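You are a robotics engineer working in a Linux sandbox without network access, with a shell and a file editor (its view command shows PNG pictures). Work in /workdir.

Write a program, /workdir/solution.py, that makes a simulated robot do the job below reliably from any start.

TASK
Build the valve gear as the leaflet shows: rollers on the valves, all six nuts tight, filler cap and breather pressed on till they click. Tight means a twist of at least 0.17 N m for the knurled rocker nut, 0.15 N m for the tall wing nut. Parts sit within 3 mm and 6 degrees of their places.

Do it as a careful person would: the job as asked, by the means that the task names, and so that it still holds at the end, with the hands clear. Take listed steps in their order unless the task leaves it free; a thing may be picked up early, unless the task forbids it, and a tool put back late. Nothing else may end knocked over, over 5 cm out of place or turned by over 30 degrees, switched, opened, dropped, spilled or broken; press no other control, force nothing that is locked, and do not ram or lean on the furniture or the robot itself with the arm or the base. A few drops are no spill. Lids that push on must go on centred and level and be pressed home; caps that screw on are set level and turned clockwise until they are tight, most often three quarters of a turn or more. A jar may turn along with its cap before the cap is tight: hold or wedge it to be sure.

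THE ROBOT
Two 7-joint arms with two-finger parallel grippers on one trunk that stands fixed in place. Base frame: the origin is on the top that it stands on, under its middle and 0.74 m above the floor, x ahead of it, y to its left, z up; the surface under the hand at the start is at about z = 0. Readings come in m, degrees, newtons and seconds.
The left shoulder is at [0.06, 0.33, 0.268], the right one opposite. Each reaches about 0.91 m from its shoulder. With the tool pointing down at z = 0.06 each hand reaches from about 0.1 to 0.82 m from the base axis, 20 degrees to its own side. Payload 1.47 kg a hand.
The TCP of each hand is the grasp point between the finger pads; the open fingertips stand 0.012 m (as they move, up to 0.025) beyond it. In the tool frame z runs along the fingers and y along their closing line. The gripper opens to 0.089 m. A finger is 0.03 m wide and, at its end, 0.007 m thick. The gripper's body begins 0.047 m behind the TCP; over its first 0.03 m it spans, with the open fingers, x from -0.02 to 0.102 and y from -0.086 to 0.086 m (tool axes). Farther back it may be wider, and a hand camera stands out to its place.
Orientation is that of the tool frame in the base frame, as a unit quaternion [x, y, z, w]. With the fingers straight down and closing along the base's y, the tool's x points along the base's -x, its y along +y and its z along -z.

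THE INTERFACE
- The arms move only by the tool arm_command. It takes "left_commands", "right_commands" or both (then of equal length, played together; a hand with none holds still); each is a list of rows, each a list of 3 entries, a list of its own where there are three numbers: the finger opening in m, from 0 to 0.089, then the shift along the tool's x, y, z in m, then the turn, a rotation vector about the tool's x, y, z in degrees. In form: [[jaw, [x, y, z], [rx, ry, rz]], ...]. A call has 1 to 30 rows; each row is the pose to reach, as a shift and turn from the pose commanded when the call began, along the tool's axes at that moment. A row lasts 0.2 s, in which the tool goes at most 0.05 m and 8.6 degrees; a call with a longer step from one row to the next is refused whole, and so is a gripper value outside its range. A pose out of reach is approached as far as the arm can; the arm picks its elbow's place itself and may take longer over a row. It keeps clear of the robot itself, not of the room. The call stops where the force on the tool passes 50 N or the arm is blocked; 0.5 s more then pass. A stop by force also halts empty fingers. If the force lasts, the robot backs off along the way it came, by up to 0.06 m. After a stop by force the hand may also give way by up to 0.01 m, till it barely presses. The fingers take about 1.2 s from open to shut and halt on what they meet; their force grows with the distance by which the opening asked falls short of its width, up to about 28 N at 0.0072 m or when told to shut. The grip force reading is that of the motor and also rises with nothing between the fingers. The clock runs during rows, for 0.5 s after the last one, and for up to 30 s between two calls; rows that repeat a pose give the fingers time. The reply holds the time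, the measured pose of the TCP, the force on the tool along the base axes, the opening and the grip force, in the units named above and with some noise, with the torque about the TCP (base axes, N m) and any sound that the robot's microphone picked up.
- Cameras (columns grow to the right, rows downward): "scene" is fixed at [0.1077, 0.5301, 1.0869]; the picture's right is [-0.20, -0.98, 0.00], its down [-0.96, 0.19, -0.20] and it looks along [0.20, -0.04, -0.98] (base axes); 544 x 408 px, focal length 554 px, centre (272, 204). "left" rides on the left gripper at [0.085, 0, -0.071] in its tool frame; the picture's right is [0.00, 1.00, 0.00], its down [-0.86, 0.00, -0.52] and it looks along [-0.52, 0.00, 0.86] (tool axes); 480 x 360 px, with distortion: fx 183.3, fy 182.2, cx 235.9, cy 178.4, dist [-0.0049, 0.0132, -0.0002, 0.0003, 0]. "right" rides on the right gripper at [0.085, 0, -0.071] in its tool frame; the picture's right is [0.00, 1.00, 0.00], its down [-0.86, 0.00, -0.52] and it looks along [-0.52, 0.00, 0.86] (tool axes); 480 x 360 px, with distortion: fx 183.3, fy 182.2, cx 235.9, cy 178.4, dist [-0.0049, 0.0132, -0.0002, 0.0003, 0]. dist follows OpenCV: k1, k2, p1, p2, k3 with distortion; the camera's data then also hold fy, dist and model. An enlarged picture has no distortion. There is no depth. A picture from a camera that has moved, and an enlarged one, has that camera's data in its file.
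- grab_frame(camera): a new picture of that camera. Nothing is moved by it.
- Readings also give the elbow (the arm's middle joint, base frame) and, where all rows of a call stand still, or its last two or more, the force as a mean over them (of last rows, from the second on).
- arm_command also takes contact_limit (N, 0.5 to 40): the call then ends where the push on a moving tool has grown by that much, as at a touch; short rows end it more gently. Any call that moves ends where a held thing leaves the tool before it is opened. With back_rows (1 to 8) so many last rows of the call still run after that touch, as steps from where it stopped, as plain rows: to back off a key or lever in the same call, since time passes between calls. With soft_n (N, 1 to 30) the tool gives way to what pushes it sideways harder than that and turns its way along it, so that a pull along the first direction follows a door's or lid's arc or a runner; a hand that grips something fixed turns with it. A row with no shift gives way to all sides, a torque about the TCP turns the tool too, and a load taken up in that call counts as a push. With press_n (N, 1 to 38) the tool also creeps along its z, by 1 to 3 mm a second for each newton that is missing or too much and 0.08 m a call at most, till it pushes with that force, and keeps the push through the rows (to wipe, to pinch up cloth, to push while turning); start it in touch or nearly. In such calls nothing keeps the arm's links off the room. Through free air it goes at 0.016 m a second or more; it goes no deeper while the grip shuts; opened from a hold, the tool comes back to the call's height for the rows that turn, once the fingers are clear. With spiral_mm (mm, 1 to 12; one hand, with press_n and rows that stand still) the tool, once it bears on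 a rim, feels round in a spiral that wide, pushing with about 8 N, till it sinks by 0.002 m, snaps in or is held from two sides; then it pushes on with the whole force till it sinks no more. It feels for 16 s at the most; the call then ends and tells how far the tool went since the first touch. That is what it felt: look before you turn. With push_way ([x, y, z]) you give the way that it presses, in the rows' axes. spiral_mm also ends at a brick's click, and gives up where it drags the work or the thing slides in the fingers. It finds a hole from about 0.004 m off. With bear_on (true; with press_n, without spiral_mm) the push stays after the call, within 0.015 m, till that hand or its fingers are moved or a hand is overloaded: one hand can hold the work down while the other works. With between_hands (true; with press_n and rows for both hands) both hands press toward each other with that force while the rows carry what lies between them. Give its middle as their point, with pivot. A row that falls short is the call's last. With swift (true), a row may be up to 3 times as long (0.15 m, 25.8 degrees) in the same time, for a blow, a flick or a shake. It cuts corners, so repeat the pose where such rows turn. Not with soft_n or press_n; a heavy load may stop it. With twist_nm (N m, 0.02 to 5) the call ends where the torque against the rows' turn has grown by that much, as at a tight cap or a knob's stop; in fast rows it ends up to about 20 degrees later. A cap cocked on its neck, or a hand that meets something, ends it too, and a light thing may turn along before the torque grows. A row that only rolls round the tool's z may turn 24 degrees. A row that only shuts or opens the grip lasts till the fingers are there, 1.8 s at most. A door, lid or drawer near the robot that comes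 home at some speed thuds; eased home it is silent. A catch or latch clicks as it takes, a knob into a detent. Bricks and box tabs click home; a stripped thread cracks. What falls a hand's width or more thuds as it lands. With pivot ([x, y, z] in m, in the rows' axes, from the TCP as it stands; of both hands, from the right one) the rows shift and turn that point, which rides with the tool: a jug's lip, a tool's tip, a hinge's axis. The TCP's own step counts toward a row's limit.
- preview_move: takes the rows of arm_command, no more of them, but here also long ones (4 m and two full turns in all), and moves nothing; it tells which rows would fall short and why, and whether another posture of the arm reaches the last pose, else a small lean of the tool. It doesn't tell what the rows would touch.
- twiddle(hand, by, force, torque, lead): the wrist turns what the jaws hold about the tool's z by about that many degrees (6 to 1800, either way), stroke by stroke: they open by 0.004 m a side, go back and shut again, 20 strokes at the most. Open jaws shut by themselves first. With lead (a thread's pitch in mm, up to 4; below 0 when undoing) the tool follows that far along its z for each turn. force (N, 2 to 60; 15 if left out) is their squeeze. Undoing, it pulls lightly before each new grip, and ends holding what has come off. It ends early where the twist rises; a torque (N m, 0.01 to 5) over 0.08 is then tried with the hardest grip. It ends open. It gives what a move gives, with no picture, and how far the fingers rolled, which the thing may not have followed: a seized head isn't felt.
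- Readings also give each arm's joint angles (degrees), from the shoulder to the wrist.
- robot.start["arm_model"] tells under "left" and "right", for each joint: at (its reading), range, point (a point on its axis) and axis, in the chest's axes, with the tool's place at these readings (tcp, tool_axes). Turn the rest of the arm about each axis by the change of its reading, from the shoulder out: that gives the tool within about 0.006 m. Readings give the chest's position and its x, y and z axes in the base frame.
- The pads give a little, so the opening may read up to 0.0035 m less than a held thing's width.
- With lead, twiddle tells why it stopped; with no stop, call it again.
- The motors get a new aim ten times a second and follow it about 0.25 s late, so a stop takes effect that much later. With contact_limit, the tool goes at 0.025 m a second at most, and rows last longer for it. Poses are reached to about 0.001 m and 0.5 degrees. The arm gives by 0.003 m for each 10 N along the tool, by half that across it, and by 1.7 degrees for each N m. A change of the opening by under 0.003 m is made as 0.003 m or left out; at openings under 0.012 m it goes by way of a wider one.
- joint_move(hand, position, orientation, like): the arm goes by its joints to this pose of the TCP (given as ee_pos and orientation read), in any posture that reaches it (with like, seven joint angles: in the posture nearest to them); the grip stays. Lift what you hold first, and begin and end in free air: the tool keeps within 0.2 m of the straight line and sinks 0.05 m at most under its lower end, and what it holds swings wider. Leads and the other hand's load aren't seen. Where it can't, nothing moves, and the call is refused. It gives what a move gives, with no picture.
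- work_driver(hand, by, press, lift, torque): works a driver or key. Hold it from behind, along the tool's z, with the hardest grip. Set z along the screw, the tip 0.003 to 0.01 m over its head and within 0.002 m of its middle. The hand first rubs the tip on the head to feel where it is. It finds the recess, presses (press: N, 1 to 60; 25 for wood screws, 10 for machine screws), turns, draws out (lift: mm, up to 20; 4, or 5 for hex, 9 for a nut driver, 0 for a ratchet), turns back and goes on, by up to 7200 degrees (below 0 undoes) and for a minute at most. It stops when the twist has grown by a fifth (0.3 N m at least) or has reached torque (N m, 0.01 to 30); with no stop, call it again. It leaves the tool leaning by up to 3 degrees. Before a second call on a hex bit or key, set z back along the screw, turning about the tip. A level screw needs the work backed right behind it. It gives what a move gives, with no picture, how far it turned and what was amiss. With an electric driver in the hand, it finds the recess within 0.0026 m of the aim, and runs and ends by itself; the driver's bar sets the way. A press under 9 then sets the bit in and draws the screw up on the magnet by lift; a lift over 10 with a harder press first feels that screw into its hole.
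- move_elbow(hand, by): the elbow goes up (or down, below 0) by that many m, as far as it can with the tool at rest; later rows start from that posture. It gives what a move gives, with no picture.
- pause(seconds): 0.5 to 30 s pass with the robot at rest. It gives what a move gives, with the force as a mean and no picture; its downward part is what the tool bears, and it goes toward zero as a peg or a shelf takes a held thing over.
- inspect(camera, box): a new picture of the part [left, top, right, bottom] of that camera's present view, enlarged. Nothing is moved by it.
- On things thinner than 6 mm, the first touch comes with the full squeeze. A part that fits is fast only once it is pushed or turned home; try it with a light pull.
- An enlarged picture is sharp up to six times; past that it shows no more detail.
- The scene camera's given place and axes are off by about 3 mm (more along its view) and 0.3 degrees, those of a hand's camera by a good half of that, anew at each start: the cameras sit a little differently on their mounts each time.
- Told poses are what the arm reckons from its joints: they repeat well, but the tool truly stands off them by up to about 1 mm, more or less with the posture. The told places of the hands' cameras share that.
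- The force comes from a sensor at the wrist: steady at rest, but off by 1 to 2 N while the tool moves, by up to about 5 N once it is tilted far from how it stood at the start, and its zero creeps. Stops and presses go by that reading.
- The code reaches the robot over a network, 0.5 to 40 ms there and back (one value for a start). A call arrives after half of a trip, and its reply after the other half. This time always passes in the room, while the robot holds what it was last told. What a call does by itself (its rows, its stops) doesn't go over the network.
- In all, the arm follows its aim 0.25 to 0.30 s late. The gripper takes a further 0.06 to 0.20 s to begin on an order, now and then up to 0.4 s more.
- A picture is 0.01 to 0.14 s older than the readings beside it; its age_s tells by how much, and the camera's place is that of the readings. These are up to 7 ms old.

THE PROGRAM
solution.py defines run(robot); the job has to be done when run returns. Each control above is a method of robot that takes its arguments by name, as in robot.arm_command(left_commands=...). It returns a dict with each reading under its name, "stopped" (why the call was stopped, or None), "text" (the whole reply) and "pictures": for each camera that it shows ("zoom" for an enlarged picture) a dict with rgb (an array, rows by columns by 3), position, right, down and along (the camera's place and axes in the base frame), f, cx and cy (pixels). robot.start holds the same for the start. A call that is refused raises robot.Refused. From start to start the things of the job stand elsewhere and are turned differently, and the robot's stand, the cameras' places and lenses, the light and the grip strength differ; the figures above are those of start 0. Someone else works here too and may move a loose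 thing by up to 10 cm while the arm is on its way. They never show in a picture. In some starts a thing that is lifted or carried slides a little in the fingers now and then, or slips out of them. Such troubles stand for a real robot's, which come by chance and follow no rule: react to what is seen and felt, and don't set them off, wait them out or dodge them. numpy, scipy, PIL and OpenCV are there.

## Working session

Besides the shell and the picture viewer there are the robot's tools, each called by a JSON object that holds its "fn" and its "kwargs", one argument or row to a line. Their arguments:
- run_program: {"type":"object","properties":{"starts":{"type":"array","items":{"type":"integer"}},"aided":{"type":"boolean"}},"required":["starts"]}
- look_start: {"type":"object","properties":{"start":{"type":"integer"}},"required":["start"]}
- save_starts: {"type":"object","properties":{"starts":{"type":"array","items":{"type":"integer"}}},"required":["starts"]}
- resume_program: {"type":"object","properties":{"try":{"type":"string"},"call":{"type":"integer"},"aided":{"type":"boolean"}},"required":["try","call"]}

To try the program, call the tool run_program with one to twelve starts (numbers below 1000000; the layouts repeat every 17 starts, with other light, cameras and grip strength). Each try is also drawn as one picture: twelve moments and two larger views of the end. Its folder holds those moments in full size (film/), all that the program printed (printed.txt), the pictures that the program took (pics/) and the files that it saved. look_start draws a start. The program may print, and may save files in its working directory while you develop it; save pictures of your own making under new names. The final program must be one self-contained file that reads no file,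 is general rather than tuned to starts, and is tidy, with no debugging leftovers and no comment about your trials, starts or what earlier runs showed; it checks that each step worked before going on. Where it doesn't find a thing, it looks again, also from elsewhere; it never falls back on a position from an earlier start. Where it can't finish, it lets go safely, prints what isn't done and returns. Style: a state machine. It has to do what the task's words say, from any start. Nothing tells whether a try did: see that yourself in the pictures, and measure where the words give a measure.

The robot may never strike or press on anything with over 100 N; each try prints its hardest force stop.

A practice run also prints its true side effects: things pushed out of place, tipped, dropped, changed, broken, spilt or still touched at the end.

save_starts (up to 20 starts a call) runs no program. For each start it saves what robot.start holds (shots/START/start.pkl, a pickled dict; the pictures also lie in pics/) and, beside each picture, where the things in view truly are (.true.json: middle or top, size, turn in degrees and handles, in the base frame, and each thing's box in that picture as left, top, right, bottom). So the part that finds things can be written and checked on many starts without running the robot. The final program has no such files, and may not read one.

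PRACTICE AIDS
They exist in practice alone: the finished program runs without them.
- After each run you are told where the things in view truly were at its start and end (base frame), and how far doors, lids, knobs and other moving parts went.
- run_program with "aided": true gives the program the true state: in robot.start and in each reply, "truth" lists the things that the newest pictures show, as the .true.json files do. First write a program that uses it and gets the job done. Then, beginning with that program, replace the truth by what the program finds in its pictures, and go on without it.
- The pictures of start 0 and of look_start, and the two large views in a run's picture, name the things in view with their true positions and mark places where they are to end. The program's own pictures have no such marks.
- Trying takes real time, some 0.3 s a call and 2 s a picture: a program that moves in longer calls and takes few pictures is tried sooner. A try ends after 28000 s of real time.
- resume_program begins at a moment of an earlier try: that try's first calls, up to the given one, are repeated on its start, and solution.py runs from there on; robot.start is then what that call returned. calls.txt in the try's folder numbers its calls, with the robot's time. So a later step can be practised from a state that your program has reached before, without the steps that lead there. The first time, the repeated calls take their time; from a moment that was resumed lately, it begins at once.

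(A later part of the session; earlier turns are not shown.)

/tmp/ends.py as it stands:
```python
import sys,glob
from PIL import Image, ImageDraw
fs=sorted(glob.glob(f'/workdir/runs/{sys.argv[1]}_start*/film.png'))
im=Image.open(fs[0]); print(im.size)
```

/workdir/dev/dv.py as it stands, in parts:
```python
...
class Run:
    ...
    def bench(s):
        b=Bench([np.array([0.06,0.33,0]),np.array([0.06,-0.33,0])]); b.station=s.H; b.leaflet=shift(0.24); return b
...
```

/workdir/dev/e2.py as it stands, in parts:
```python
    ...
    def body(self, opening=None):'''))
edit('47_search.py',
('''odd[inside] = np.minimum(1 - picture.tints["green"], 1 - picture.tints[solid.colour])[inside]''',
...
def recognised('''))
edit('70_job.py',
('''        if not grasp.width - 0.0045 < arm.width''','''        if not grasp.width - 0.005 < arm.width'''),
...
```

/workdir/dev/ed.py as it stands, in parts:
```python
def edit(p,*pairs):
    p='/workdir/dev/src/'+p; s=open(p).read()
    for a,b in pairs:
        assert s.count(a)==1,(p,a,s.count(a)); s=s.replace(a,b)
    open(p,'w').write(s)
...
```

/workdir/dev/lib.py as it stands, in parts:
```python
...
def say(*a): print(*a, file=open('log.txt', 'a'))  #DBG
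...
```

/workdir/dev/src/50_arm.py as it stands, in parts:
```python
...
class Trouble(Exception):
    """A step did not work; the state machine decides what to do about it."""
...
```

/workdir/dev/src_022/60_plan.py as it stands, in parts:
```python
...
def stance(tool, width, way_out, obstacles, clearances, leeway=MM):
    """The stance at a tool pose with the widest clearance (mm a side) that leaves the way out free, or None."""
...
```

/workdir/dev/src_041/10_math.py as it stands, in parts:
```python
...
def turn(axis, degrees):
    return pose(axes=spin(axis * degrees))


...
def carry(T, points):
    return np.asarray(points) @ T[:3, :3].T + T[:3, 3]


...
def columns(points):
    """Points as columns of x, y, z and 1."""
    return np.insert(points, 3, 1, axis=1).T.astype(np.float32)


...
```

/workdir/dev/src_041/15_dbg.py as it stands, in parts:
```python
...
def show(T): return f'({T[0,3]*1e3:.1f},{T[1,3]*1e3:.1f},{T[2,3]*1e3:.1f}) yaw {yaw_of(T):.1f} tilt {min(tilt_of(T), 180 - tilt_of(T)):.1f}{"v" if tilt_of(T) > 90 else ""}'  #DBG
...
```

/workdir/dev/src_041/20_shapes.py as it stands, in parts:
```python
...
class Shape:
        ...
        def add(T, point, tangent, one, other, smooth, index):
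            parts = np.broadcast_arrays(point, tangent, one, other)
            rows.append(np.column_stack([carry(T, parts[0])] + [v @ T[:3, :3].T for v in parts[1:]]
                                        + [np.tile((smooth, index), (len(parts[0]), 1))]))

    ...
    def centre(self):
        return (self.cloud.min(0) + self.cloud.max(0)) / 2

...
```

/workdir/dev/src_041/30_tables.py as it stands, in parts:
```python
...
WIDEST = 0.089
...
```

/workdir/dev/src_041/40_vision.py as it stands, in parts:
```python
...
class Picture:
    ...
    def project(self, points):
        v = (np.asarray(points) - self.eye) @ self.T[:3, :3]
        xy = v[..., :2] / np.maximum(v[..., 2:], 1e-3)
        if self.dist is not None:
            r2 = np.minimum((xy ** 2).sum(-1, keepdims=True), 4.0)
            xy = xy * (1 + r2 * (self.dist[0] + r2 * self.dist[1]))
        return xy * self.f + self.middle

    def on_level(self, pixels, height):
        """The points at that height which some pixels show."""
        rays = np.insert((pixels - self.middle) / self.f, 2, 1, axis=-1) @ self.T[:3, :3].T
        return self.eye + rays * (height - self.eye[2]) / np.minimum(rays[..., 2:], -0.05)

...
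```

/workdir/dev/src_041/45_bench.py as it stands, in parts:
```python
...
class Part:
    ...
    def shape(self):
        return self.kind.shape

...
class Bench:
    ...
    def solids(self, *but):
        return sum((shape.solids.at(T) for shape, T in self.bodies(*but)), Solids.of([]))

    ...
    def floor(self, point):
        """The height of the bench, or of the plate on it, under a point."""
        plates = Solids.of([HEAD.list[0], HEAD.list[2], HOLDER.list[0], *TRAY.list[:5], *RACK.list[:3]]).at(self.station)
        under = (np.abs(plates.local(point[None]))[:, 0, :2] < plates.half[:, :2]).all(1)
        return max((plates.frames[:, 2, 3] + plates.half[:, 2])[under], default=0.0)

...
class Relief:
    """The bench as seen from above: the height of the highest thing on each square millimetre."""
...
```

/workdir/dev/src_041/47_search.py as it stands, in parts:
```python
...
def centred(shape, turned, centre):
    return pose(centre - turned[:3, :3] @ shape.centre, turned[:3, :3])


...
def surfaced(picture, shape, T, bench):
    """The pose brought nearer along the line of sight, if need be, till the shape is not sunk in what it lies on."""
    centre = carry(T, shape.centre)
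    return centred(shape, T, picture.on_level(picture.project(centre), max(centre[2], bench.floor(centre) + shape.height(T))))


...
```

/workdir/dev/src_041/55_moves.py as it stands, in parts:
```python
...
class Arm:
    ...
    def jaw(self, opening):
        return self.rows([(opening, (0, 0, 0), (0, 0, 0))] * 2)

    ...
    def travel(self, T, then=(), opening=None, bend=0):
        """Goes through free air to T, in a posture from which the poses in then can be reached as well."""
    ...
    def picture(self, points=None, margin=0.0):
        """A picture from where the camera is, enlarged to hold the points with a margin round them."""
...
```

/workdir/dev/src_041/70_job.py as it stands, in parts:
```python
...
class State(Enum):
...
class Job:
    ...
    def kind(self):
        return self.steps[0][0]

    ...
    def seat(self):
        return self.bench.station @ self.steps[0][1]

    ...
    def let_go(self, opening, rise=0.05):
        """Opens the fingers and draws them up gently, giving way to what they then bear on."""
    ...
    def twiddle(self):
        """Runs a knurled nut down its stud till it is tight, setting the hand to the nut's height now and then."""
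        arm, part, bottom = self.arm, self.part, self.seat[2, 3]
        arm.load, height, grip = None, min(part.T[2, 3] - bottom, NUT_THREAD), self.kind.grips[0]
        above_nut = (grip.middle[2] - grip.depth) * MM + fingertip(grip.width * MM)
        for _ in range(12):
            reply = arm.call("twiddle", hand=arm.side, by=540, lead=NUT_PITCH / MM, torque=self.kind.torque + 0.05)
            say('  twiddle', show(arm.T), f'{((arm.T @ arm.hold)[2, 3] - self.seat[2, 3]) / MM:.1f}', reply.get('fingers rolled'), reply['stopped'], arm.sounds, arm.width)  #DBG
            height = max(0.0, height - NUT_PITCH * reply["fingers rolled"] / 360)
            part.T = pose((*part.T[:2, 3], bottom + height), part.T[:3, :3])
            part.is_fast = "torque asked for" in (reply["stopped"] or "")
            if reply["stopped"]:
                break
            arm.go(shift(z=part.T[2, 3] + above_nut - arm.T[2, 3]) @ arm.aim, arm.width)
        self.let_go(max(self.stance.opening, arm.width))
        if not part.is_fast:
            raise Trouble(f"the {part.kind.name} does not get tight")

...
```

{"fn": "run_program", "kwargs": {
  "starts": [149,150,151,152,153,154,155,156]
}}

```text
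start 149: the program ran to its end; ended at 1958 s after 810 calls; force stops 0; side effects: none; picture: runs/041_start149/film.png
truly, at the start (base frame, m): pushrod middle [0.326, 0.331, 0.039], turned -90.0 degrees; rocker arm middle [0.462, 0.797, 0.012], turned -94.0 degrees; pushrod middle [0.326, 0.291, 0.039], turned -90.0 degrees; rocker arm middle [0.084, 0.521, 0.01], turned 40.0 degrees; pushrod middle [0.326, 0.251, 0.039], turned -90.0 degrees; rocker arm middle [0.133, 0.447, 0.01], turned -124.0 degrees; pushrod middle [0.326, 0.211, 0.039], turned -90.0 degrees; rocker arm middle [0.18, 0.805, 0.01], turned -120.0 degrees; pushrod guide middle [0.453, 0.459, 0.005], turned -56.0 degrees; pushrod guide middle [0.499, 0.495, 0.005], turned -90.0 degrees; cork gasket middle [0.442, 0.654, 0.014], turned -87.0 degrees; clear rocker cover middle [0.444, 0.284, 0.043], turned -86.0 degrees; knurled rocker nut middle [0.383, 0.485, 0.008], turned 132.0 degrees; knurled rocker nut middle [0.113, 0.678, 0.008], turned -174.0 degrees; knurled rocker nut middle [0.121, 0.744, 0.008], turned -52.0 degrees; knurled rocker nut middle [0.356, 0.813, 0.008], turned 30.0 degrees
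truly, at the end (base frame, m): rocker arm middle [0.29, 0.473, 0.088], turned -90.0 degrees; rocker arm middle [0.291, 0.433, 0.088], turned -90.0 degrees; rocker arm middle [0.291, 0.552, 0.088], turned -90.0 degrees; pushrod middle [0.315, 0.432, 0.049], turned 12.0 degrees; rocker arm middle [0.29, 0.513, 0.088], turned -90.0 degrees; pushrod guide middle [0.316, 0.452, 0.055], turned 90.0 degrees; pushrod guide middle [0.316, 0.533, 0.055], turned 90.0 degrees; cork gasket middle [0.29, 0.493, 0.052], turned 90.0 degrees; clear rocker cover middle [0.29, 0.493, 0.097], turned -90.0 degrees; knurled rocker nut middle [0.29, 0.553, 0.101], turned 135.0 degrees; knurled rocker nut middle [0.29, 0.433, 0.101], turned -80.0 degrees; knurled rocker nut middle [0.29, 0.513, 0.101], turned -174.0 degrees; knurled rocker nut middle [0.29, 0.473, 0.101], turned 88.0 degrees; tall wing nut middle [0.29, 0.589, 0.098], turned 80.0 degrees; tall wing nut middle [0.29, 0.397, 0.098], turned -82.0 degrees; oil filler cap middle [0.29, 0.493, 0.14], turned -111.0 degrees
Setback in PICK: the fingers did not close on the rocker

start 150: the program ran to its end; ended at 1982 s after 863 calls; force stops 0; side effects: none; picture: runs/041_start150/film.png
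truly, at the start (base frame, m): pushrod middle [0.326, 0.331, 0.039], turned -90.0 degrees; rocker arm middle [0.269, 0.687, 0.014], turned -1.0 degrees; pushrod middle [0.326, 0.291, 0.039], turned -90.0 degrees; rocker arm middle [0.28, 0.779, 0.014], turned -21.0 degrees; pushrod middle [0.326, 0.251, 0.039], turned -90.0 degrees; rocker arm middle [0.436, 0.525, 0.01], turned 130.0 degrees; pushrod middle [0.326, 0.211, 0.039], turned -90.0 degrees; rocker arm middle [0.176, 0.43, 0.01], turned -94.0 degrees; pushrod guide middle [0.174, 0.553, 0.005], turned -37.0 degrees; pushrod guide middle [0.375, 0.353, 0.005], turned 79.0 degrees; cork gasket middle [0.45, 0.678, 0.014], turned -90.0 degrees; clear rocker cover middle [0.45, 0.318, 0.043], turned -90.0 degrees; knurled rocker nut middle [0.14, 0.633, 0.008], turned 168.0 degrees; knurled rocker nut middle [0.044, 0.768, 0.008], turned 151.0 degrees; knurled rocker nut middle [0.112, 0.761, 0.008], turned 112.0 degrees; knurled rocker nut middle [0.192, 0.354, 0.008], turned -62.0 degrees
truly, at the end (base frame, m): rocker arm middle [0.29, 0.553, 0.088], turned -90.0 degrees; rocker arm middle [0.29, 0.513, 0.088], turned -90.0 degrees; rocker arm middle [0.291, 0.433, 0.088], turned -90.0 degrees; pushrod middle [0.315, 0.433, 0.049], turned 47.0 degrees; rocker arm middle [0.29, 0.473, 0.088], turned -90.0 degrees; pushrod guide middle [0.314, 0.453, 0.055], turned 91.0 degrees; pushrod guide middle [0.314, 0.533, 0.055], turned 90.0 degrees; cork gasket middle [0.29, 0.493, 0.052], turned 90.0 degrees; clear rocker cover middle [0.29, 0.492, 0.097], turned -90.0 degrees; knurled rocker nut middle [0.29, 0.433, 0.101], turned -170.0 degrees; knurled rocker nut middle [0.29, 0.473, 0.101], turned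 70.0 degrees; knurled rocker nut middle [0.29, 0.513, 0.101], turned -152.0 degrees; knurled rocker nut middle [0.29, 0.553, 0.101], turned 100.0 degrees; tall wing nut middle [0.29, 0.589, 0.098], turned -25.0 degrees; tall wing nut middle [0.29, 0.397, 0.098], turned -62.0 degrees; oil filler cap middle [0.29, 0.492, 0.14], turned -47.0 degrees
Setback in PICK: the pushrod did not come up

start 151: the program ran to its end; ended at 2004 s after 835 calls; force stops 0; side effects: none; picture: runs/041_start151/film.png
truly, at the start (base frame, m): pushrod middle [0.326, 0.331, 0.039], turned -90.0 degrees; rocker arm middle [0.277, 0.749, 0.015], turned -124.0 degrees; pushrod middle [0.326, 0.291, 0.039], turned -90.0 degrees; rocker arm middle [0.136, 0.668, 0.01], turned -16.0 degrees; pushrod middle [0.326, 0.251, 0.039], turned -90.0 degrees; rocker arm middle [0.051, 0.749, 0.01], turned -149.0 degrees; pushrod middle [0.326, 0.211, 0.039], turned -90.0 degrees; rocker arm middle [0.349, 0.811, 0.01], turned -153.0 degrees; pushrod guide middle [0.187, 0.388, 0.005], turned 121.0 degrees; pushrod guide middle [0.48, 0.504, 0.005], turned -70.0 degrees; cork gasket middle [0.45, 0.678, 0.014], turned -90.0 degrees; clear rocker cover middle [0.45, 0.318, 0.043], turned -90.0 degrees; knurled rocker nut middle [0.168, 0.529, 0.008], turned -139.0 degrees; knurled rocker nut middle [0.024, 0.616, 0.008], turned -53.0 degrees; knurled rocker nut middle [0.39, 0.491, 0.008], turned 26.0 degrees; knurled rocker nut middle [0.373, 0.697, 0.008], turned -13.0 degrees
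truly, at the end (base frame, m): rocker arm middle [0.291, 0.553, 0.088], turned -90.0 degrees; rocker arm middle [0.291, 0.473, 0.088], turned -90.0 degrees; rocker arm middle [0.291, 0.433, 0.088], turned -90.0 degrees; pushrod middle [0.315, 0.432, 0.049], turned 31.0 degrees; rocker arm middle [0.291, 0.513, 0.088], turned -90.0 degrees; pushrod guide middle [0.315, 0.533, 0.055], turned 90.0 degrees; pushrod guide middle [0.316, 0.453, 0.055], turned 90.0 degrees; cork gasket middle [0.29, 0.493, 0.052], turned -90.0 degrees; clear rocker cover middle [0.29, 0.493, 0.097], turned -90.0 degrees; knurled rocker nut middle [0.29, 0.553, 0.101], turned 33.0 degrees; knurled rocker nut middle [0.29, 0.433, 0.101], turned -36.0 degrees; knurled rocker nut middle [0.29, 0.513, 0.101], turned -104.0 degrees; knurled rocker nut middle [0.29, 0.473, 0.101], turned 24.0 degrees; tall wing nut middle [0.29, 0.589, 0.098], turned 94.0 degrees; tall wing nut middle [0.29, 0.397, 0.098], turned 82.0 degrees; oil filler cap middle [0.29, 0.493, 0.14], turned -41.0 degrees
Setback in PICK: the pushrod guide does not show in the fingers

start 152: the program ran to its end; ended at 2142 s after 893 calls; force stops 0; side effects: none; picture: runs/041_start152/film.png
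truly, at the start (base frame, m): pushrod middle [0.326, 0.03, 0.039], turned -90.0 degrees; rocker arm middle [0.211, 0.411, 0.01], turned -6.0 degrees; pushrod middle [0.326, -0.01, 0.039], turned -90.0 degrees; rocker arm middle [0.183, 0.506, 0.01], turned -70.0 degrees; pushrod middle [0.326, -0.05, 0.039], turned -90.0 degrees; rocker arm middle [0.194, 0.158, 0.01], turned -138.0 degrees; pushrod middle [0.326, -0.09, 0.039], turned -90.0 degrees; rocker arm middle [0.13, 0.423, 0.01], turned -166.0 degrees; pushrod guide middle [0.455, 0.211, 0.005], turned -111.0 degrees; pushrod guide middle [0.382, 0.179, 0.005], turned -153.0 degrees; cork gasket middle [0.45, 0.377, 0.014], turned -90.0 degrees; clear rocker cover middle [0.414, 0.028, 0.043], turned -82.0 degrees; knurled rocker nut middle [0.37, 0.394, 0.009], turned -104.0 degrees; knurled rocker nut middle [0.21, 0.228, 0.011], turned 89.0 degrees; knurled rocker nut middle [0.179, 0.252, 0.008], turned -3.0 degrees; knurled rocker nut middle [0.403, 0.234, 0.008], turned 180.0 degrees
truly, at the end (base frame, m): pushrod middle [0.315, 0.252, 0.049], turned -70.0 degrees; rocker arm middle [0.291, 0.213, 0.088], turned -90.0 degrees; pushrod middle [0.315, 0.213, 0.049], turned -117.0 degrees; rocker arm middle [0.291, 0.252, 0.088], turned -90.0 degrees; pushrod middle [0.315, 0.172, 0.049], turned -67.0 degrees; rocker arm middle [0.291, 0.172, 0.088], turned -90.0 degrees; pushrod middle [0.315, 0.132, 0.049], turned -142.0 degrees; rocker arm middle [0.29, 0.133, 0.088], turned -90.0 degrees; pushrod guide middle [0.316, 0.153, 0.055], turned 90.0 degrees; pushrod guide middle [0.315, 0.232, 0.055], turned -90.0 degrees; cork gasket middle [0.29, 0.192, 0.052], turned 90.0 degrees; clear rocker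 cover middle [0.29, 0.192, 0.097], turned -90.0 degrees; knurled rocker nut middle [0.29, 0.212, 0.101], turned -156.0 degrees; knurled rocker nut middle [0.29, 0.252, 0.101], turned -46.0 degrees; knurled rocker nut middle [0.29, 0.172, 0.101], turned -42.0 degrees; knurled rocker nut middle [0.29, 0.132, 0.101], turned 47.0 degrees
Setback in FASTEN: the knurled nut does not get tight

start 153: the program ran to its end; ended at 1989 s after 798 calls; force stops 0; side effects: none; picture: runs/041_start153/film.png
truly, at the start (base frame, m): pushrod middle [0.326, 0.331, 0.039], turned -90.0 degrees; rocker arm middle [0.148, 0.518, 0.01], turned 73.0 degrees; pushrod middle [0.326, 0.291, 0.039], turned -90.0 degrees; rocker arm middle [0.169, 0.434, 0.01], turned 106.0 degrees; pushrod middle [0.326, 0.251, 0.039], turned -90.0 degrees; rocker arm middle [0.347, 0.757, 0.018], turned -178.0 degrees; pushrod middle [0.326, 0.211, 0.039], turned -90.0 degrees; rocker arm middle [0.16, 0.661, 0.01], turned -102.0 degrees; pushrod guide middle [0.419, 0.496, 0.005], turned -39.0 degrees; pushrod guide middle [0.485, 0.508, 0.005], turned -98.0 degrees; cork gasket middle [0.45, 0.678, 0.014], turned -90.0 degrees; clear rocker cover middle [0.449, 0.33, 0.043], turned 81.0 degrees; knurled rocker nut middle [0.165, 0.588, 0.008], turned -62.0 degrees; knurled rocker nut middle [0.124, 0.716, 0.008], turned -72.0 degrees; knurled rocker nut middle [0.276, 0.734, 0.012], turned -64.0 degrees; knurled rocker nut middle [0.273, 0.68, 0.012], turned 73.0 degrees
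truly, at the end (base frame, m): rocker arm middle [0.29, 0.433, 0.088], turned -90.0 degrees; rocker arm middle [0.291, 0.552, 0.088], turned -90.0 degrees; pushrod middle [0.315, 0.473, 0.049], turned -37.0 degrees; rocker arm middle [0.291, 0.513, 0.088], turned -90.0 degrees; pushrod middle [0.315, 0.433, 0.049], turned 24.0 degrees; rocker arm middle [0.29, 0.472, 0.088], turned -90.0 degrees; pushrod guide middle [0.315, 0.533, 0.055], turned -90.0 degrees; pushrod guide middle [0.316, 0.453, 0.055], turned 90.0 degrees; cork gasket middle [0.29, 0.493, 0.052], turned -90.0 degrees; clear rocker cover middle [0.29, 0.492, 0.097], turned -90.0 degrees; knurled rocker nut middle [0.29, 0.473, 0.101], turned 53.0 degrees; knurled rocker nut middle [0.29, 0.433, 0.101], turned -130.0 degrees; knurled rocker nut middle [0.29, 0.553, 0.101], turned 133.0 degrees; knurled rocker nut middle [0.29, 0.513, 0.101], turned -103.0 degrees; tall wing nut middle [0.29, 0.589, 0.098], turned -95.0 degrees; tall wing nut middle [0.29, 0.397, 0.098], turned -78.0 degrees

start 154: the program ran to its end; ended at 2173 s after 887 calls; force stops 0; side effects: none; picture: runs/041_start154/film.png
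truly, at the start (base frame, m): pushrod middle [0.326, 0.231, 0.039], turned -90.0 degrees; rocker arm middle [0.295, 0.718, 0.01], turned -92.0 degrees; pushrod middle [0.326, 0.191, 0.039], turned -90.0 degrees; rocker arm middle [0.117, 0.477, 0.01], turned -42.0 degrees; pushrod middle [0.326, 0.151, 0.039], turned -90.0 degrees; rocker arm middle [0.273, 0.643, 0.014], turned -26.0 degrees; pushrod middle [0.326, 0.111, 0.039], turned -90.0 degrees; rocker arm middle [0.145, 0.717, 0.01], turned -107.0 degrees; pushrod guide middle [0.135, 0.243, 0.005], turned -96.0 degrees; pushrod guide middle [0.386, 0.439, 0.005], turned 122.0 degrees; cork gasket middle [0.424, 0.613, 0.01], turned -84.0 degrees; clear rocker cover middle [0.448, 0.2, 0.043], turned -87.0 degrees; knurled rocker nut middle [0.054, 0.604, 0.008], turned -79.0 degrees; knurled rocker nut middle [0.419, 0.356, 0.008], turned -93.0 degrees; knurled rocker nut middle [0.164, 0.309, 0.008], turned 62.0 degrees; knurled rocker nut middle [0.183, 0.398, 0.008], turned -103.0 degrees
truly, at the end (base frame, m): rocker arm middle [0.291, 0.372, 0.088], turned -90.0 degrees; pushrod middle [0.315, 0.413, 0.049], turned -107.0 degrees; rocker arm middle [0.29, 0.333, 0.088], turned -90.0 degrees; pushrod middle [0.315, 0.373, 0.049], turned 94.0 degrees; rocker arm middle [0.291, 0.413, 0.088], turned -89.0 degrees; pushrod middle [0.315, 0.332, 0.049], turned -85.0 degrees; rocker arm middle [0.291, 0.453, 0.088], turned -90.0 degrees; pushrod guide middle [0.316, 0.433, 0.055], turned 90.0 degrees; pushrod guide middle [0.316, 0.353, 0.055], turned 90.0 degrees; cork gasket middle [0.29, 0.392, 0.052], turned -90.0 degrees; clear rocker cover middle [0.29, 0.392, 0.097], turned -90.0 degrees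; knurled rocker nut middle [0.29, 0.333, 0.101], turned 21.0 degrees; knurled rocker nut middle [0.29, 0.453, 0.101], turned -70.0 degrees; knurled rocker nut middle [0.29, 0.413, 0.101], turned -146.0 degrees; knurled rocker nut middle [0.29, 0.373, 0.101], turned -22.0 degrees; tall wing nut middle [0.29, 0.489, 0.098], turned -39.0 degrees
Setback in FASTEN: the knurled nut does not get tight

start 155: the program ran to its end; ended at 2124 s after 883 calls; force stops 0; side effects: none; picture: runs/041_start155/film.png
truly, at the start (base frame, m): pushrod middle [0.276, -0.119, 0.039], turned -90.0 degrees; rocker arm middle [0.277, 0.358, 0.01], turned -94.0 degrees; pushrod middle [0.276, -0.159, 0.039], turned -90.0 degrees; rocker arm middle [0.17, 0.225, 0.013], turned -75.0 degrees; pushrod middle [0.276, -0.199, 0.039], turned -90.0 degrees; rocker arm middle [0.129, -0.033, 0.01], turned -75.0 degrees; pushrod middle [0.276, -0.239, 0.039], turned -90.0 degrees; rocker arm middle [0.098, 0.131, 0.01], turned -65.0 degrees; pushrod guide middle [0.364, 0.035, 0.005], turned 7.0 degrees; pushrod guide middle [0.475, -0.232, 0.005], turned 86.0 degrees; cork gasket middle [0.4, 0.228, 0.014], turned -90.0 degrees; clear rocker cover middle [0.352, -0.117, 0.043], turned 94.0 degrees; knurled rocker nut middle [0.385, 0.079, 0.008], turned -38.0 degrees; knurled rocker nut middle [0.175, 0.277, 0.012], turned 60.0 degrees; knurled rocker nut middle [0.167, 0.335, 0.008], turned -95.0 degrees; tall wing nut middle [0.204, -0.124, 0.062], turned -90.0 degrees
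truly, at the end (base frame, m): pushrod middle [0.265, 0.102, 0.049], turned -18.0 degrees; rocker arm middle [0.241, 0.022, 0.088], turned -90.0 degrees; pushrod middle [0.265, 0.062, 0.049], turned 115.0 degrees; rocker arm middle [0.241, 0.102, 0.088], turned -90.0 degrees; pushrod middle [0.265, 0.023, 0.049], turned -71.0 degrees; rocker arm middle [0.241, 0.062, 0.088], turned -90.0 degrees; pushrod middle [0.265, -0.018, 0.049], turned -159.0 degrees; rocker arm middle [0.24, -0.018, 0.088], turned -90.0 degrees; pushrod guide middle [0.266, 0.082, 0.055], turned 90.0 degrees; pushrod guide middle [0.265, 0.003, 0.055], turned -91.0 degrees; cork gasket middle [0.241, 0.043, 0.052], turned 90.0 degrees; clear rocker cover middle [0.239, 0.043, 0.097], turned -90.0 degrees; knurled rocker nut middle [0.24, 0.023, 0.101], turned 2.0 degrees; knurled rocker nut middle [0.24, -0.017, 0.101], turned 43.0 degrees; knurled rocker nut middle [0.24, 0.103, 0.101], turned 90.0 degrees; knurled rocker nut middle [0.24, 0.063, 0.101], turned -60.0 degrees
Setback in FASTEN: the knurled nut does not get tight
Setback in FASTEN: the knurled nut does not get tight

start 156: the program ran to its end; ended at 1994 s after 802 calls; force stops 0; side effects: none; picture: runs/041_start156/film.png
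truly, at the start (base frame, m): pushrod middle [0.326, 0.331, 0.039], turned -90.0 degrees; rocker arm middle [0.281, 0.738, 0.017], turned -81.0 degrees; pushrod middle [0.326, 0.291, 0.039], turned -90.0 degrees; rocker arm middle [0.127, 0.668, 0.01], turned 58.0 degrees; pushrod middle [0.326, 0.251, 0.039], turned -90.0 degrees; rocker arm middle [0.342, 0.618, 0.013], turned -108.0 degrees; pushrod middle [0.326, 0.211, 0.039], turned -90.0 degrees; rocker arm middle [0.156, 0.764, 0.01], turned 42.0 degrees; pushrod guide middle [0.379, 0.499, 0.005], turned -157.0 degrees; pushrod guide middle [0.473, 0.514, 0.005], turned -66.0 degrees; cork gasket middle [0.45, 0.678, 0.014], turned -90.0 degrees; clear rocker cover middle [0.431, 0.335, 0.043], turned -82.0 degrees; knurled rocker nut middle [0.368, 0.549, 0.008], turned -126.0 degrees; knurled rocker nut middle [0.075, 0.567, 0.008], turned -60.0 degrees; knurled rocker nut middle [0.173, 0.511, 0.008], turned -45.0 degrees; knurled rocker nut middle [0.402, 0.815, 0.008], turned -80.0 degrees
truly, at the end (base frame, m): pushrod middle [0.315, 0.552, 0.049], turned -63.0 degrees; rocker arm middle [0.291, 0.513, 0.088], turned -89.0 degrees; pushrod middle [0.315, 0.513, 0.049], turned -137.0 degrees; rocker arm middle [0.291, 0.472, 0.088], turned -90.0 degrees; rocker arm middle [0.29, 0.553, 0.088], turned -91.0 degrees; pushrod middle [0.315, 0.433, 0.049], turned 0.0 degrees; rocker arm middle [0.29, 0.432, 0.088], turned -91.0 degrees; pushrod guide middle [0.315, 0.452, 0.055], turned 90.0 degrees; pushrod guide middle [0.315, 0.533, 0.055], turned 90.0 degrees; cork gasket middle [0.29, 0.493, 0.052], turned 90.0 degrees; clear rocker cover middle [0.29, 0.493, 0.097], turned -90.0 degrees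; knurled rocker nut middle [0.29, 0.513, 0.101], turned 40.0 degrees; knurled rocker nut middle [0.29, 0.433, 0.101], turned -104.0 degrees; knurled rocker nut middle [0.29, 0.553, 0.101], turned 135.0 degrees; knurled rocker nut middle [0.29, 0.473, 0.101], turned 119.0 degrees; tall wing nut middle [0.29, 0.589, 0.098], turned -25.0 degrees
Setback in PICK: the fingers were stopped 0.003 m short of the breather
```

```bash
cd /workdir; cat dev/ends.py; python3 dev/ends.py 041; grep -l "does not get tight" runs/03[3-9]*/printed.txt | wc -l; grep -h "twiddle" runs/03[3-9]*/log.txt | grep -v "torque asked" | grep -v " None " | cut -c1-260 | head; head -5 runs/041_start152/calls.txt; ls runs/041_start152
```

```text
import sys,glob
from PIL import Image, ImageDraw
n=sys.argv[1]
runs=sorted(glob.glob(f'/workdir/runs/{n}_start*'))
W,H=320,240
out=Image.new('RGB',(W*4,H*len(runs)//2*1 if 0 else H*((len(runs)+1)//2)))
for i,r in enumerate(runs):
    pics=sorted(glob.glob(r+'/pics/*.png'),key=lambda p:int(p.split('/')[-1].split('_')[0]))
    zoom=[p for p in pics if 'zoom' in p]
    last=Image.open(zoom[-1]).convert('RGB').resize((W,H))
    film=Image.open(sorted(glob.glob(r+'/film/*.png'))[-1]).convert('RGB')
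    w,h=film.size
    film=film.crop((int(w*.2),int(h*.25),int(w*.85),int(h*.9))).resize((W,H),Image.LANCZOS)
    x,y=(i%2)*2*W,(i//2)*H
    out.paste(film,(x,y)); out.paste(last,(x+W,y))
    ImageDraw.Draw(out).text((x+4,y+4),r.split('_')[-1],fill=(255,255,0))
out.save('/workdir/v/ends.png')
4
  twiddle (288.1,352.4,133.2) yaw 149.9 tilt 0.8v 7.7 0.0 the grip shut on nothing  0.0
  twiddle (241.7,514.0,133.6) yaw 25.3 tilt 1.3v 8.5 20.0 the grip shut on nothing  0.0
  twiddle (240.6,402.2,127.5) yaw 32.1 tilt 1.4v 1.9 123.0 the arm has no room for the strokes  0.0224
  twiddle (288.7,510.7,133.9) yaw 29.3 tilt 1.9v 8.2 10.0 the grip shut on nothing  0.0
  twiddle (291.1,547.5,134.0) yaw 19.4 tilt 1.7v 9.2 50.0 the grip shut on nothing  0.0
  twiddle (291.7,471.8,134.6) yaw 74.6 tilt 1.6v 9.1 270.0 the grip shut on nothing  0.0
  twiddle (240.1,381.7,130.9) yaw 143.0 tilt 0.7v 5.1 84.0 the arm has no room for the strokes  0.0228
  twiddle (290.1,212.8,131.6) yaw -17.2 tilt 0.2v 5.6 431.0 the arm has no room for the strokes  0.0228
1 3.4 s joint_move
2 6.5 s joint_move
3 8.2 s joint_move
4 9.2 s arm_command
5 16.3 s joint_move
calls.txt
film
film.png
pics
printed.txt
solution.py
```

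View /workdir/v/ends.png

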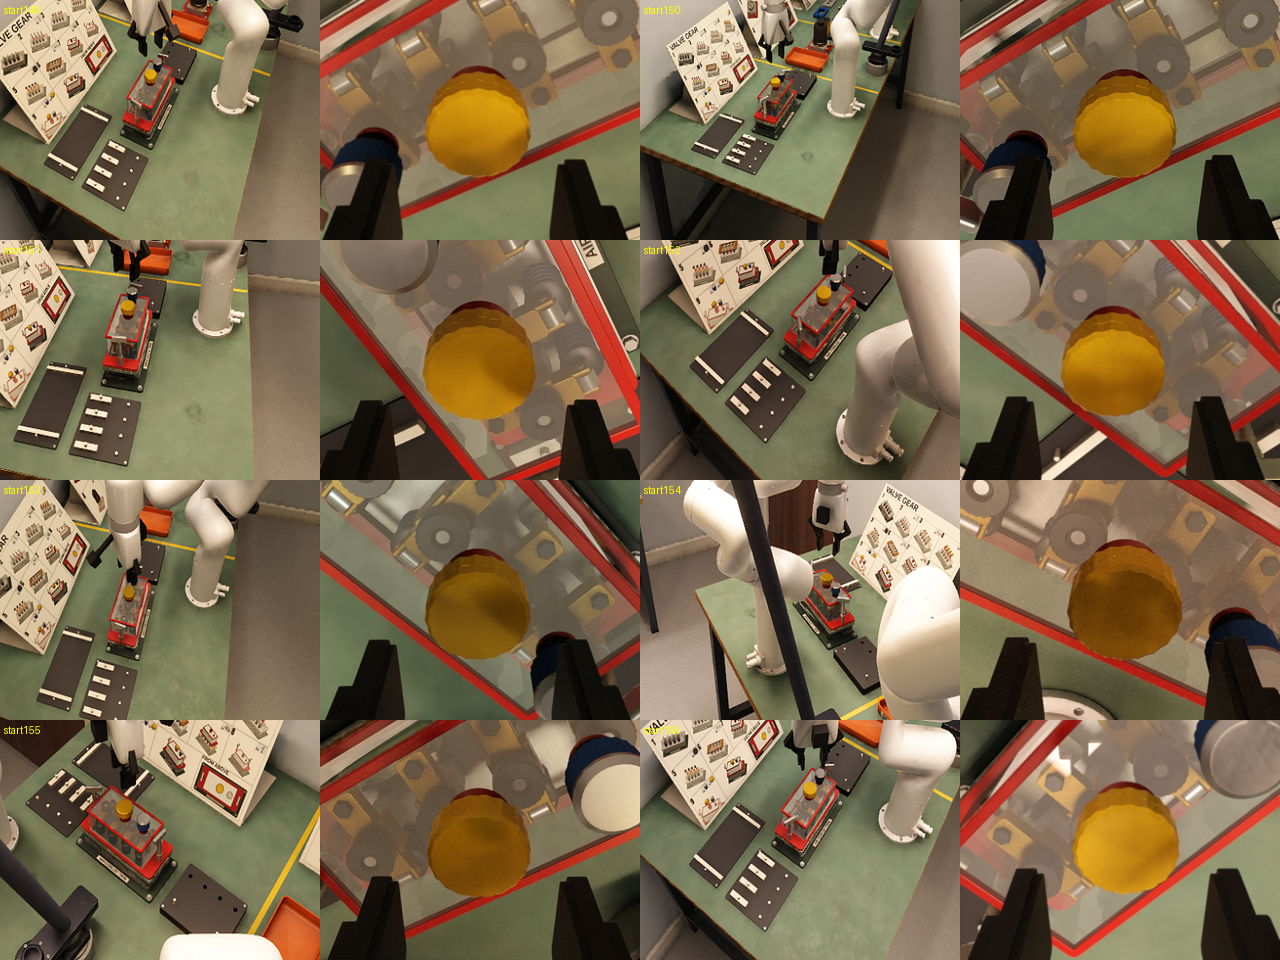

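```bash
cd /workdir; for s in 152 154 155; do echo "== $s"; grep twiddle runs/041_start$s/calls.txt | awk '{printf "%s@%s ", $1, $2} END {print ""}'; done; ls dev/t*.py; head -3 dev/t[3-6].py | cut -c1-150; grep -h -B12 -A3 "no room for the strokes" runs/039*/log.txt | cut -c1-200 | head -60
```

```text
== 152
365@633.5 367@672.6 369@711.7 371@750.3 373@784.0 411@903.5 434@973.0 436@1011.4 438@1050.2 440@1074.1 502@1205.0 504@1236.4 506@1275.8 508@1315.3 510@1353.2 563@1466.8 565@1505.8 567@1544.6 569@1583.8 571@1605.5 
== 154
351@620.4 353@660.3 355@699.8 357@739.4 359@773.7 392@855.3 394@895.0 396@934.7 398@974.5 400@1014.7 422@1059.2 485@1201.4 487@1241.4 489@1281.5 491@1336.6 493@1359.9 523@1434.9 525@1474.2 527@1513.6 529@1553.5 531@1566.5 
== 155
357@631.9 359@666.5 382@735.6 384@775.0 386@822.0 407@886.6 409@926.9 411@966.6 413@1017.3 415@1021.9 436@1067.2 483@1172.3 485@1212.0 487@1251.7 489@1305.0 491@1320.6 552@1454.3 554@1495.0 556@1535.2 558@1590.4 560@1604.8 
dev/t.py
dev/t1.py
dev/t2.py
dev/t3.py
dev/t4.py
dev/t5.py
dev/t6.py
dev/t7.py
dev/t_survey.py
==> dev/t3.py <==
def run(robot):
    job = Job(robot); arm = job.arm
    job.idle_arm.travel(shift(0.25, -0.6, 0.36) @ tool_down(150))

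==> dev/t4.py <==
class DropJob(Job):
    def __init__(self, robot):
        super().__init__(robot)

==> dev/t5.py <==


def run(robot):

==> dev/t6.py <==
class PlantJob(Job):
    """Lets parts go in awkward places, and stops early."""
    def __init__(self, robot):
1128 cpu112 PICK 8 knurled nut
  swing (232.0,299.7,91.7) yaw 143.2 tilt 27.2v [-12. -42.  49. 169.  13.  63. 156.] -> (181.6,377.8,76.6) yaw -17.4 tilt 0.2v [ -66.  -45.   20.  145. -166.  -79.  108.] 2
  pre-grasp 550 <(182.3,377.8,0.7) yaw 12.5 tilt 0.1 m92 e0.69 t0.89> [0.8 0.1 0. ]
  gripped 0.0224 [ 0.  -0.7  1. ] [0.  0.  0.1]
  true 
  hold 558 <(181.8,377.7,56.0) yaw 12.4 tilt 0.4 m80 e0.58 t0.91> [-0.8  0.   0.4] [-0.   0.1  0. ] <(180.5,378.1,54.2) yaw 12.6 tilt 1.7 m93 e0.65 t0.95> [-2.2  0.1  2.2] [ 0.2  1.8 -0.2]
1154 cpu113 FIT 8 knurled nut
  true 
  hold 562 <(290.0,212.5,111.7) yaw -30.3 tilt 0.1 m73 e0.51 t0.94> [-0.2  0.1  0.5] [0.1 0.1 0. ] <(289.0,214.3,109.2) yaw -30.2 tilt 1.2 m86 e0.59 t0.97> [-2.3  0.   3. ] [ 0.5  1.2 -0. ]
  head <(290.7,192.5,0.2) yaw -0.2 tilt 0.1 m380 e0.59 t0.70> [0.6 0.1 0.1] error 0.9
  lowered to 7.3 [-0.3 -0.8  1.6] [0.12, 0.0, -0.01] stopped in row 8 (left hand): the force 
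1165 cpu113 FASTEN 8 knurled nut
  twiddle (290.1,212.8,131.6) yaw -17.2 tilt 0.2v 5.6 431.0 the arm has no room for the strokes  0.0228
TROUBLE FASTEN the knurled nut does not get tight
1224 cpu113 RECOVER 8 knurled nut
1226 cpu113 CHOOSE 8 knurled nut
```

```bash
cd /workdir; cat dev/t4.py; cat dev/tr.sh; cat dev/src/15_dbg.py
```

```text
class DropJob(Job):
    def __init__(self, robot):
        super().__init__(robot)
        self.rng = np.random.default_rng(int(abs(np.asarray(robot.start["pictures"]["left"]["rgb"]).astype(int).sum())))
        self.dropped = set()

    def drop(self, where):
        arm = self.arm
        say('DROP', where, self.part.kind.name, show(self.part.T))
        arm.jaw(min(arm.width + 0.012, WIDEST))
        raise Trouble('dropped on purpose')

    def fit(self):
        arm = self.arm
        if len(self.steps) not in self.dropped:
            self.dropped.add(len(self.steps))
            u, f = self.rng.random(), self.rng.uniform(0.1, 1.0)
            if u < P_LIFT:
                self.drop('lift')
            if u < P_LIFT + P_WAY:
                mid = arm.aim.copy()
                mid[:3, 3] += f * (self.seat[:3, 3] - self.part.T[:3, 3])
                mid[2, 3] = arm.aim[2, 3] + 0.15 - carry(self.part.T, self.part.shape.cloud)[:, 2].min()
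                arm.travel(mid)
                self.drop('way')
        return super().fit()

    def finish(self):
        super().finish()
        if len(self.steps) > 1 and self.bench.station is not None:
            say('SKIPPED', self.kind.name)
            self.steps.pop(0)
            self.part, self.setbacks, self.searches, self.skips = None, 0, 0, getattr(self, 'skips', 0) + 1
            return State.CHOOSE if self.skips < 3 else None


P_LIFT, P_WAY, PATIENCE = 0.18, 0.12, 12


def run(robot):
    DropJob(robot).run()
#!/bin/bash
# troubles of a batch: tr.sh NNN
for d in /workdir/runs/$1_*; do echo "== $(basename $d) $(tail -1 $d/log.txt | cut -c1-40)"; grep -n "TROUBLE" $d/log.txt | awk -F: '{n=$1; $1=""; if ($0==p) c++; else { if (p!="") print f":"p" x"c; p=$0; c=1; f=n}} END {if (p!="") print f":"p" x"c}' | sed 's/TROUBLE //' | cut -c1-${3:-130} | head -${2:-6}; done
import time as _time, os as _os, pickle as _pickle  #DBG
_T0 = _time.time()  #DBG
def say(*a): print(*a, file=open('log.txt', 'a'))  #DBG
def show(T): return f'({T[0,3]*1e3:.1f},{T[1,3]*1e3:.1f},{T[2,3]*1e3:.1f}) yaw {yaw_of(T):.1f} tilt {min(tilt_of(T), 180 - tilt_of(T)):.1f}{"v" if tilt_of(T) > 90 else ""}'  #DBG
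def trace(arm, rows, options): open('trace.txt', 'a').write(f"{arm.reply['t']:.1f} {_time.time()-_T0:.0f} {arm.side[0]} n{len(rows)} {options or ''} {show(arm.T)} w{arm.width} F{arm.force.tolist()} T{arm.reply[arm.side+'_torque']} q{np.round(arm.q).astype(int).tolist()} " + ' | '.join(l[:300] for l in arm.reply['text'].split('\n') if not l.startswith(('left', 'right', 'chest', 't:'))) + '\n')  #DBG
def note_picture(arm, p, reply):  #DBG
    p.name = int(max((f.split('_')[0] for f in _os.listdir('pics')), key=int))  #DBG
    p.truth = reply.get('truth')  #DBG
    open('pictures.txt', 'a').write(repr(dict(n=p.name, t=arm.reply['t'], tool=arm.T.round(5).tolist(), width=arm.width, mount=arm.mount.round(5).tolist(), truth=p.truth)) + '\n')  #DBG
class _Pack(_pickle.Pickler):  #DBG
    def persistent_id(s, o):  #DBG
        if isinstance(o, Kind): return ('kind', LEAFLET_ORDER.index(o))  #DBG
        if isinstance(o, State): return ('state', o.name)  #DBG
        if isinstance(o, Picture): return ('eye', o.T.tolist())  #DBG
        if o is s.robot: return ('robot', 0)  #DBG
        if o is s.shape: return ('shape', 0)  #DBG
    def reducer_override(s, o):  #DBG
        if isinstance(o, type) and o.__name__ in globals() and globals()[o.__name__] is o and o.__module__ == Kind.__module__: return eval, (o.__name__,)  #DBG
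        return NotImplemented  #DBG
class _Unpack(_pickle.Unpickler):  #DBG
    def persistent_load(s, i):  #DBG
        if i[0] == 'eye': p = Picture.__new__(Picture); p.T = np.array(i[1]); return p  #DBG
        return LEAFLET_ORDER[i[1]] if i[0] == 'kind' else State[i[1]] if i[0] == 'state' else s.robot if i[0] == 'robot' else Bench(s.feet).robot  #DBG
    def find_class(s, m, n): return (lambda name: globals()[name]) if n == 'eval' else super().find_class(m, n)  #DBG
def checkpoint(job, state):  #DBG
    import io, zlib; f = io.BytesIO(); p = _Pack(f); p.robot, p.shape = job.arm.robot, job.bench.robot  #DBG
    keep = [(a, a.reply, a.lens) for a in (job.arm, job.idle_arm)]  #DBG
    for a, r, l in keep: a.reply, a.lens = {k: v for k, v in r.items() if k not in ('pictures', 'arm_model', 'truth')}, dict(l, rgb=np.zeros((360, 480, 0), np.uint8))  #DBG
    p.dump((job, state))  #DBG
    for a, r, l in keep: a.reply, a.lens = r, l  #DBG
    _pickle.dump(dict(t=job.arm.reply['t'], state=state.name, steps=len(job.steps), feet=job.bench.feet, blob=zlib.compress(f.getvalue())), open('states.pkl', 'ab'))  #DBG
def restore(d, robot=None):  #DBG
    import io, zlib; u = _Unpack(io.BytesIO(zlib.decompress(d['blob']))); u.robot, u.feet = robot, d['feet']  #DBG
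    return u.load()  #DBG
def true_of(picture, part):  #DBG
    c = [t for t in picture.truth or [] if part.kind.name.split()[-1] in t['name'].split() and ('guide' in t['name']) == ('guide' in part.kind.name) and ('nut' in t['name']) == ('nut' in part.kind.name)]  #DBG
    if not c: return ''  #DBG
    t = min(c, key=lambda t: span(t['centre'], part.centre))  #DBG
    return f"{((np.array(t['centre']) - part.centre) / MM).round(1)} yaw {wrap(t['yaw'] + 90 - yaw_of(part.T)):.0f} tilt {t.get('tilt')}/{tilt_of(part.T):.1f}"  #DBG
```

```bash
cd /workdir; cat > dev/t8.py <<'EOF'
class DropJob(Job):
    """Does the early steps only and drops parts on purpose."""
    def __init__(self, robot):
        super().__init__(robot)
        self.rng = np.random.default_rng(int(abs(np.asarray(robot.start["pictures"]["left"]["rgb"]).astype(int).sum())))
        self.dropped = set()
        del self.steps[12:]

    def drop(self, where):
        arm = self.arm
        say('DROP', where, self.part.kind.name, show(self.part.T))
        arm.jaw(min(arm.width + 0.012, WIDEST))
        raise Trouble('dropped on purpose')

    def fit(self):
        arm, n = self.arm, len(self.steps)
        if n not in self.dropped:
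            self.dropped.add(n)
            u, f = self.rng.random(), self.rng.uniform(0.0, 1.0)
            if u < (0.6 if n <= 2 else 0.33):
                mid = arm.aim.copy()
                mid[:3, 3] += f * (self.seat[:3, 3] - self.part.T[:3, 3])
                low = carry(self.part.T, self.part.shape.cloud)[:, 2].min()
                mid[2, 3] = arm.aim[2, 3] + 0.06 - low
                rise = Relief(self.bench.solids(self.part)).rise((mid @ arm.hold)[None], columns(self.part.shape.cloud), 15)[0]
                mid[2, 3] += max(0, rise + 0.03) + self.rng.uniform(0, 0.03)
                arm.travel(mid @ turn(Y, self.rng.uniform(-8, 8)))
                self.drop('way')
        return super().fit()

    def finish(self):
        super().finish()
        if len(self.steps) > 1 and self.bench.station is not None:
            say('SKIPPED', self.kind.name)
            self.steps.pop(0)
            self.part, self.setbacks, self.searches, self.skips = None, 0, 0, getattr(self, 'skips', 0) + 1
            return State.CHOOSE if self.skips < 2 else None


PATIENCE = 12


def run(robot):
    DropJob(robot).run()
EOF
cat > /tmp/e.py <<'EOF'
from ed import *
edit('70_job.py',
 ('''        self.let_go(max(self.stance.opening, arm.width))
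        if not part.is_fast:
            raise Trouble(f"the {part.kind.name} does not get tight")''','''        self.let_go(max(self.stance.opening, arm.width))
        if not part.is_fast:
            raise Trouble(f"the {part.kind.name} is not tight yet: {reply['stopped']}")'''))
edit('47_search.py',
 ('''    centre = carry(T, shape.centre)
    return centred(shape, T, picture.on_level(picture.project(centre), max(centre[2], bench.floor(centre) + shape.height(T))))''',
  '''    centre = carry(T, shape.centre)
    height = max(centre[2], bench.floor(centre) + shape.height(T))
    return centred(shape, T, picture.on_level(picture.project(centre), height))'''))
EOF
cd dev; PYTHONPATH=. python3 /tmp/e.py; cd ..; python3 dev/build.py dev/t8.py
```

```text
(no output)
```

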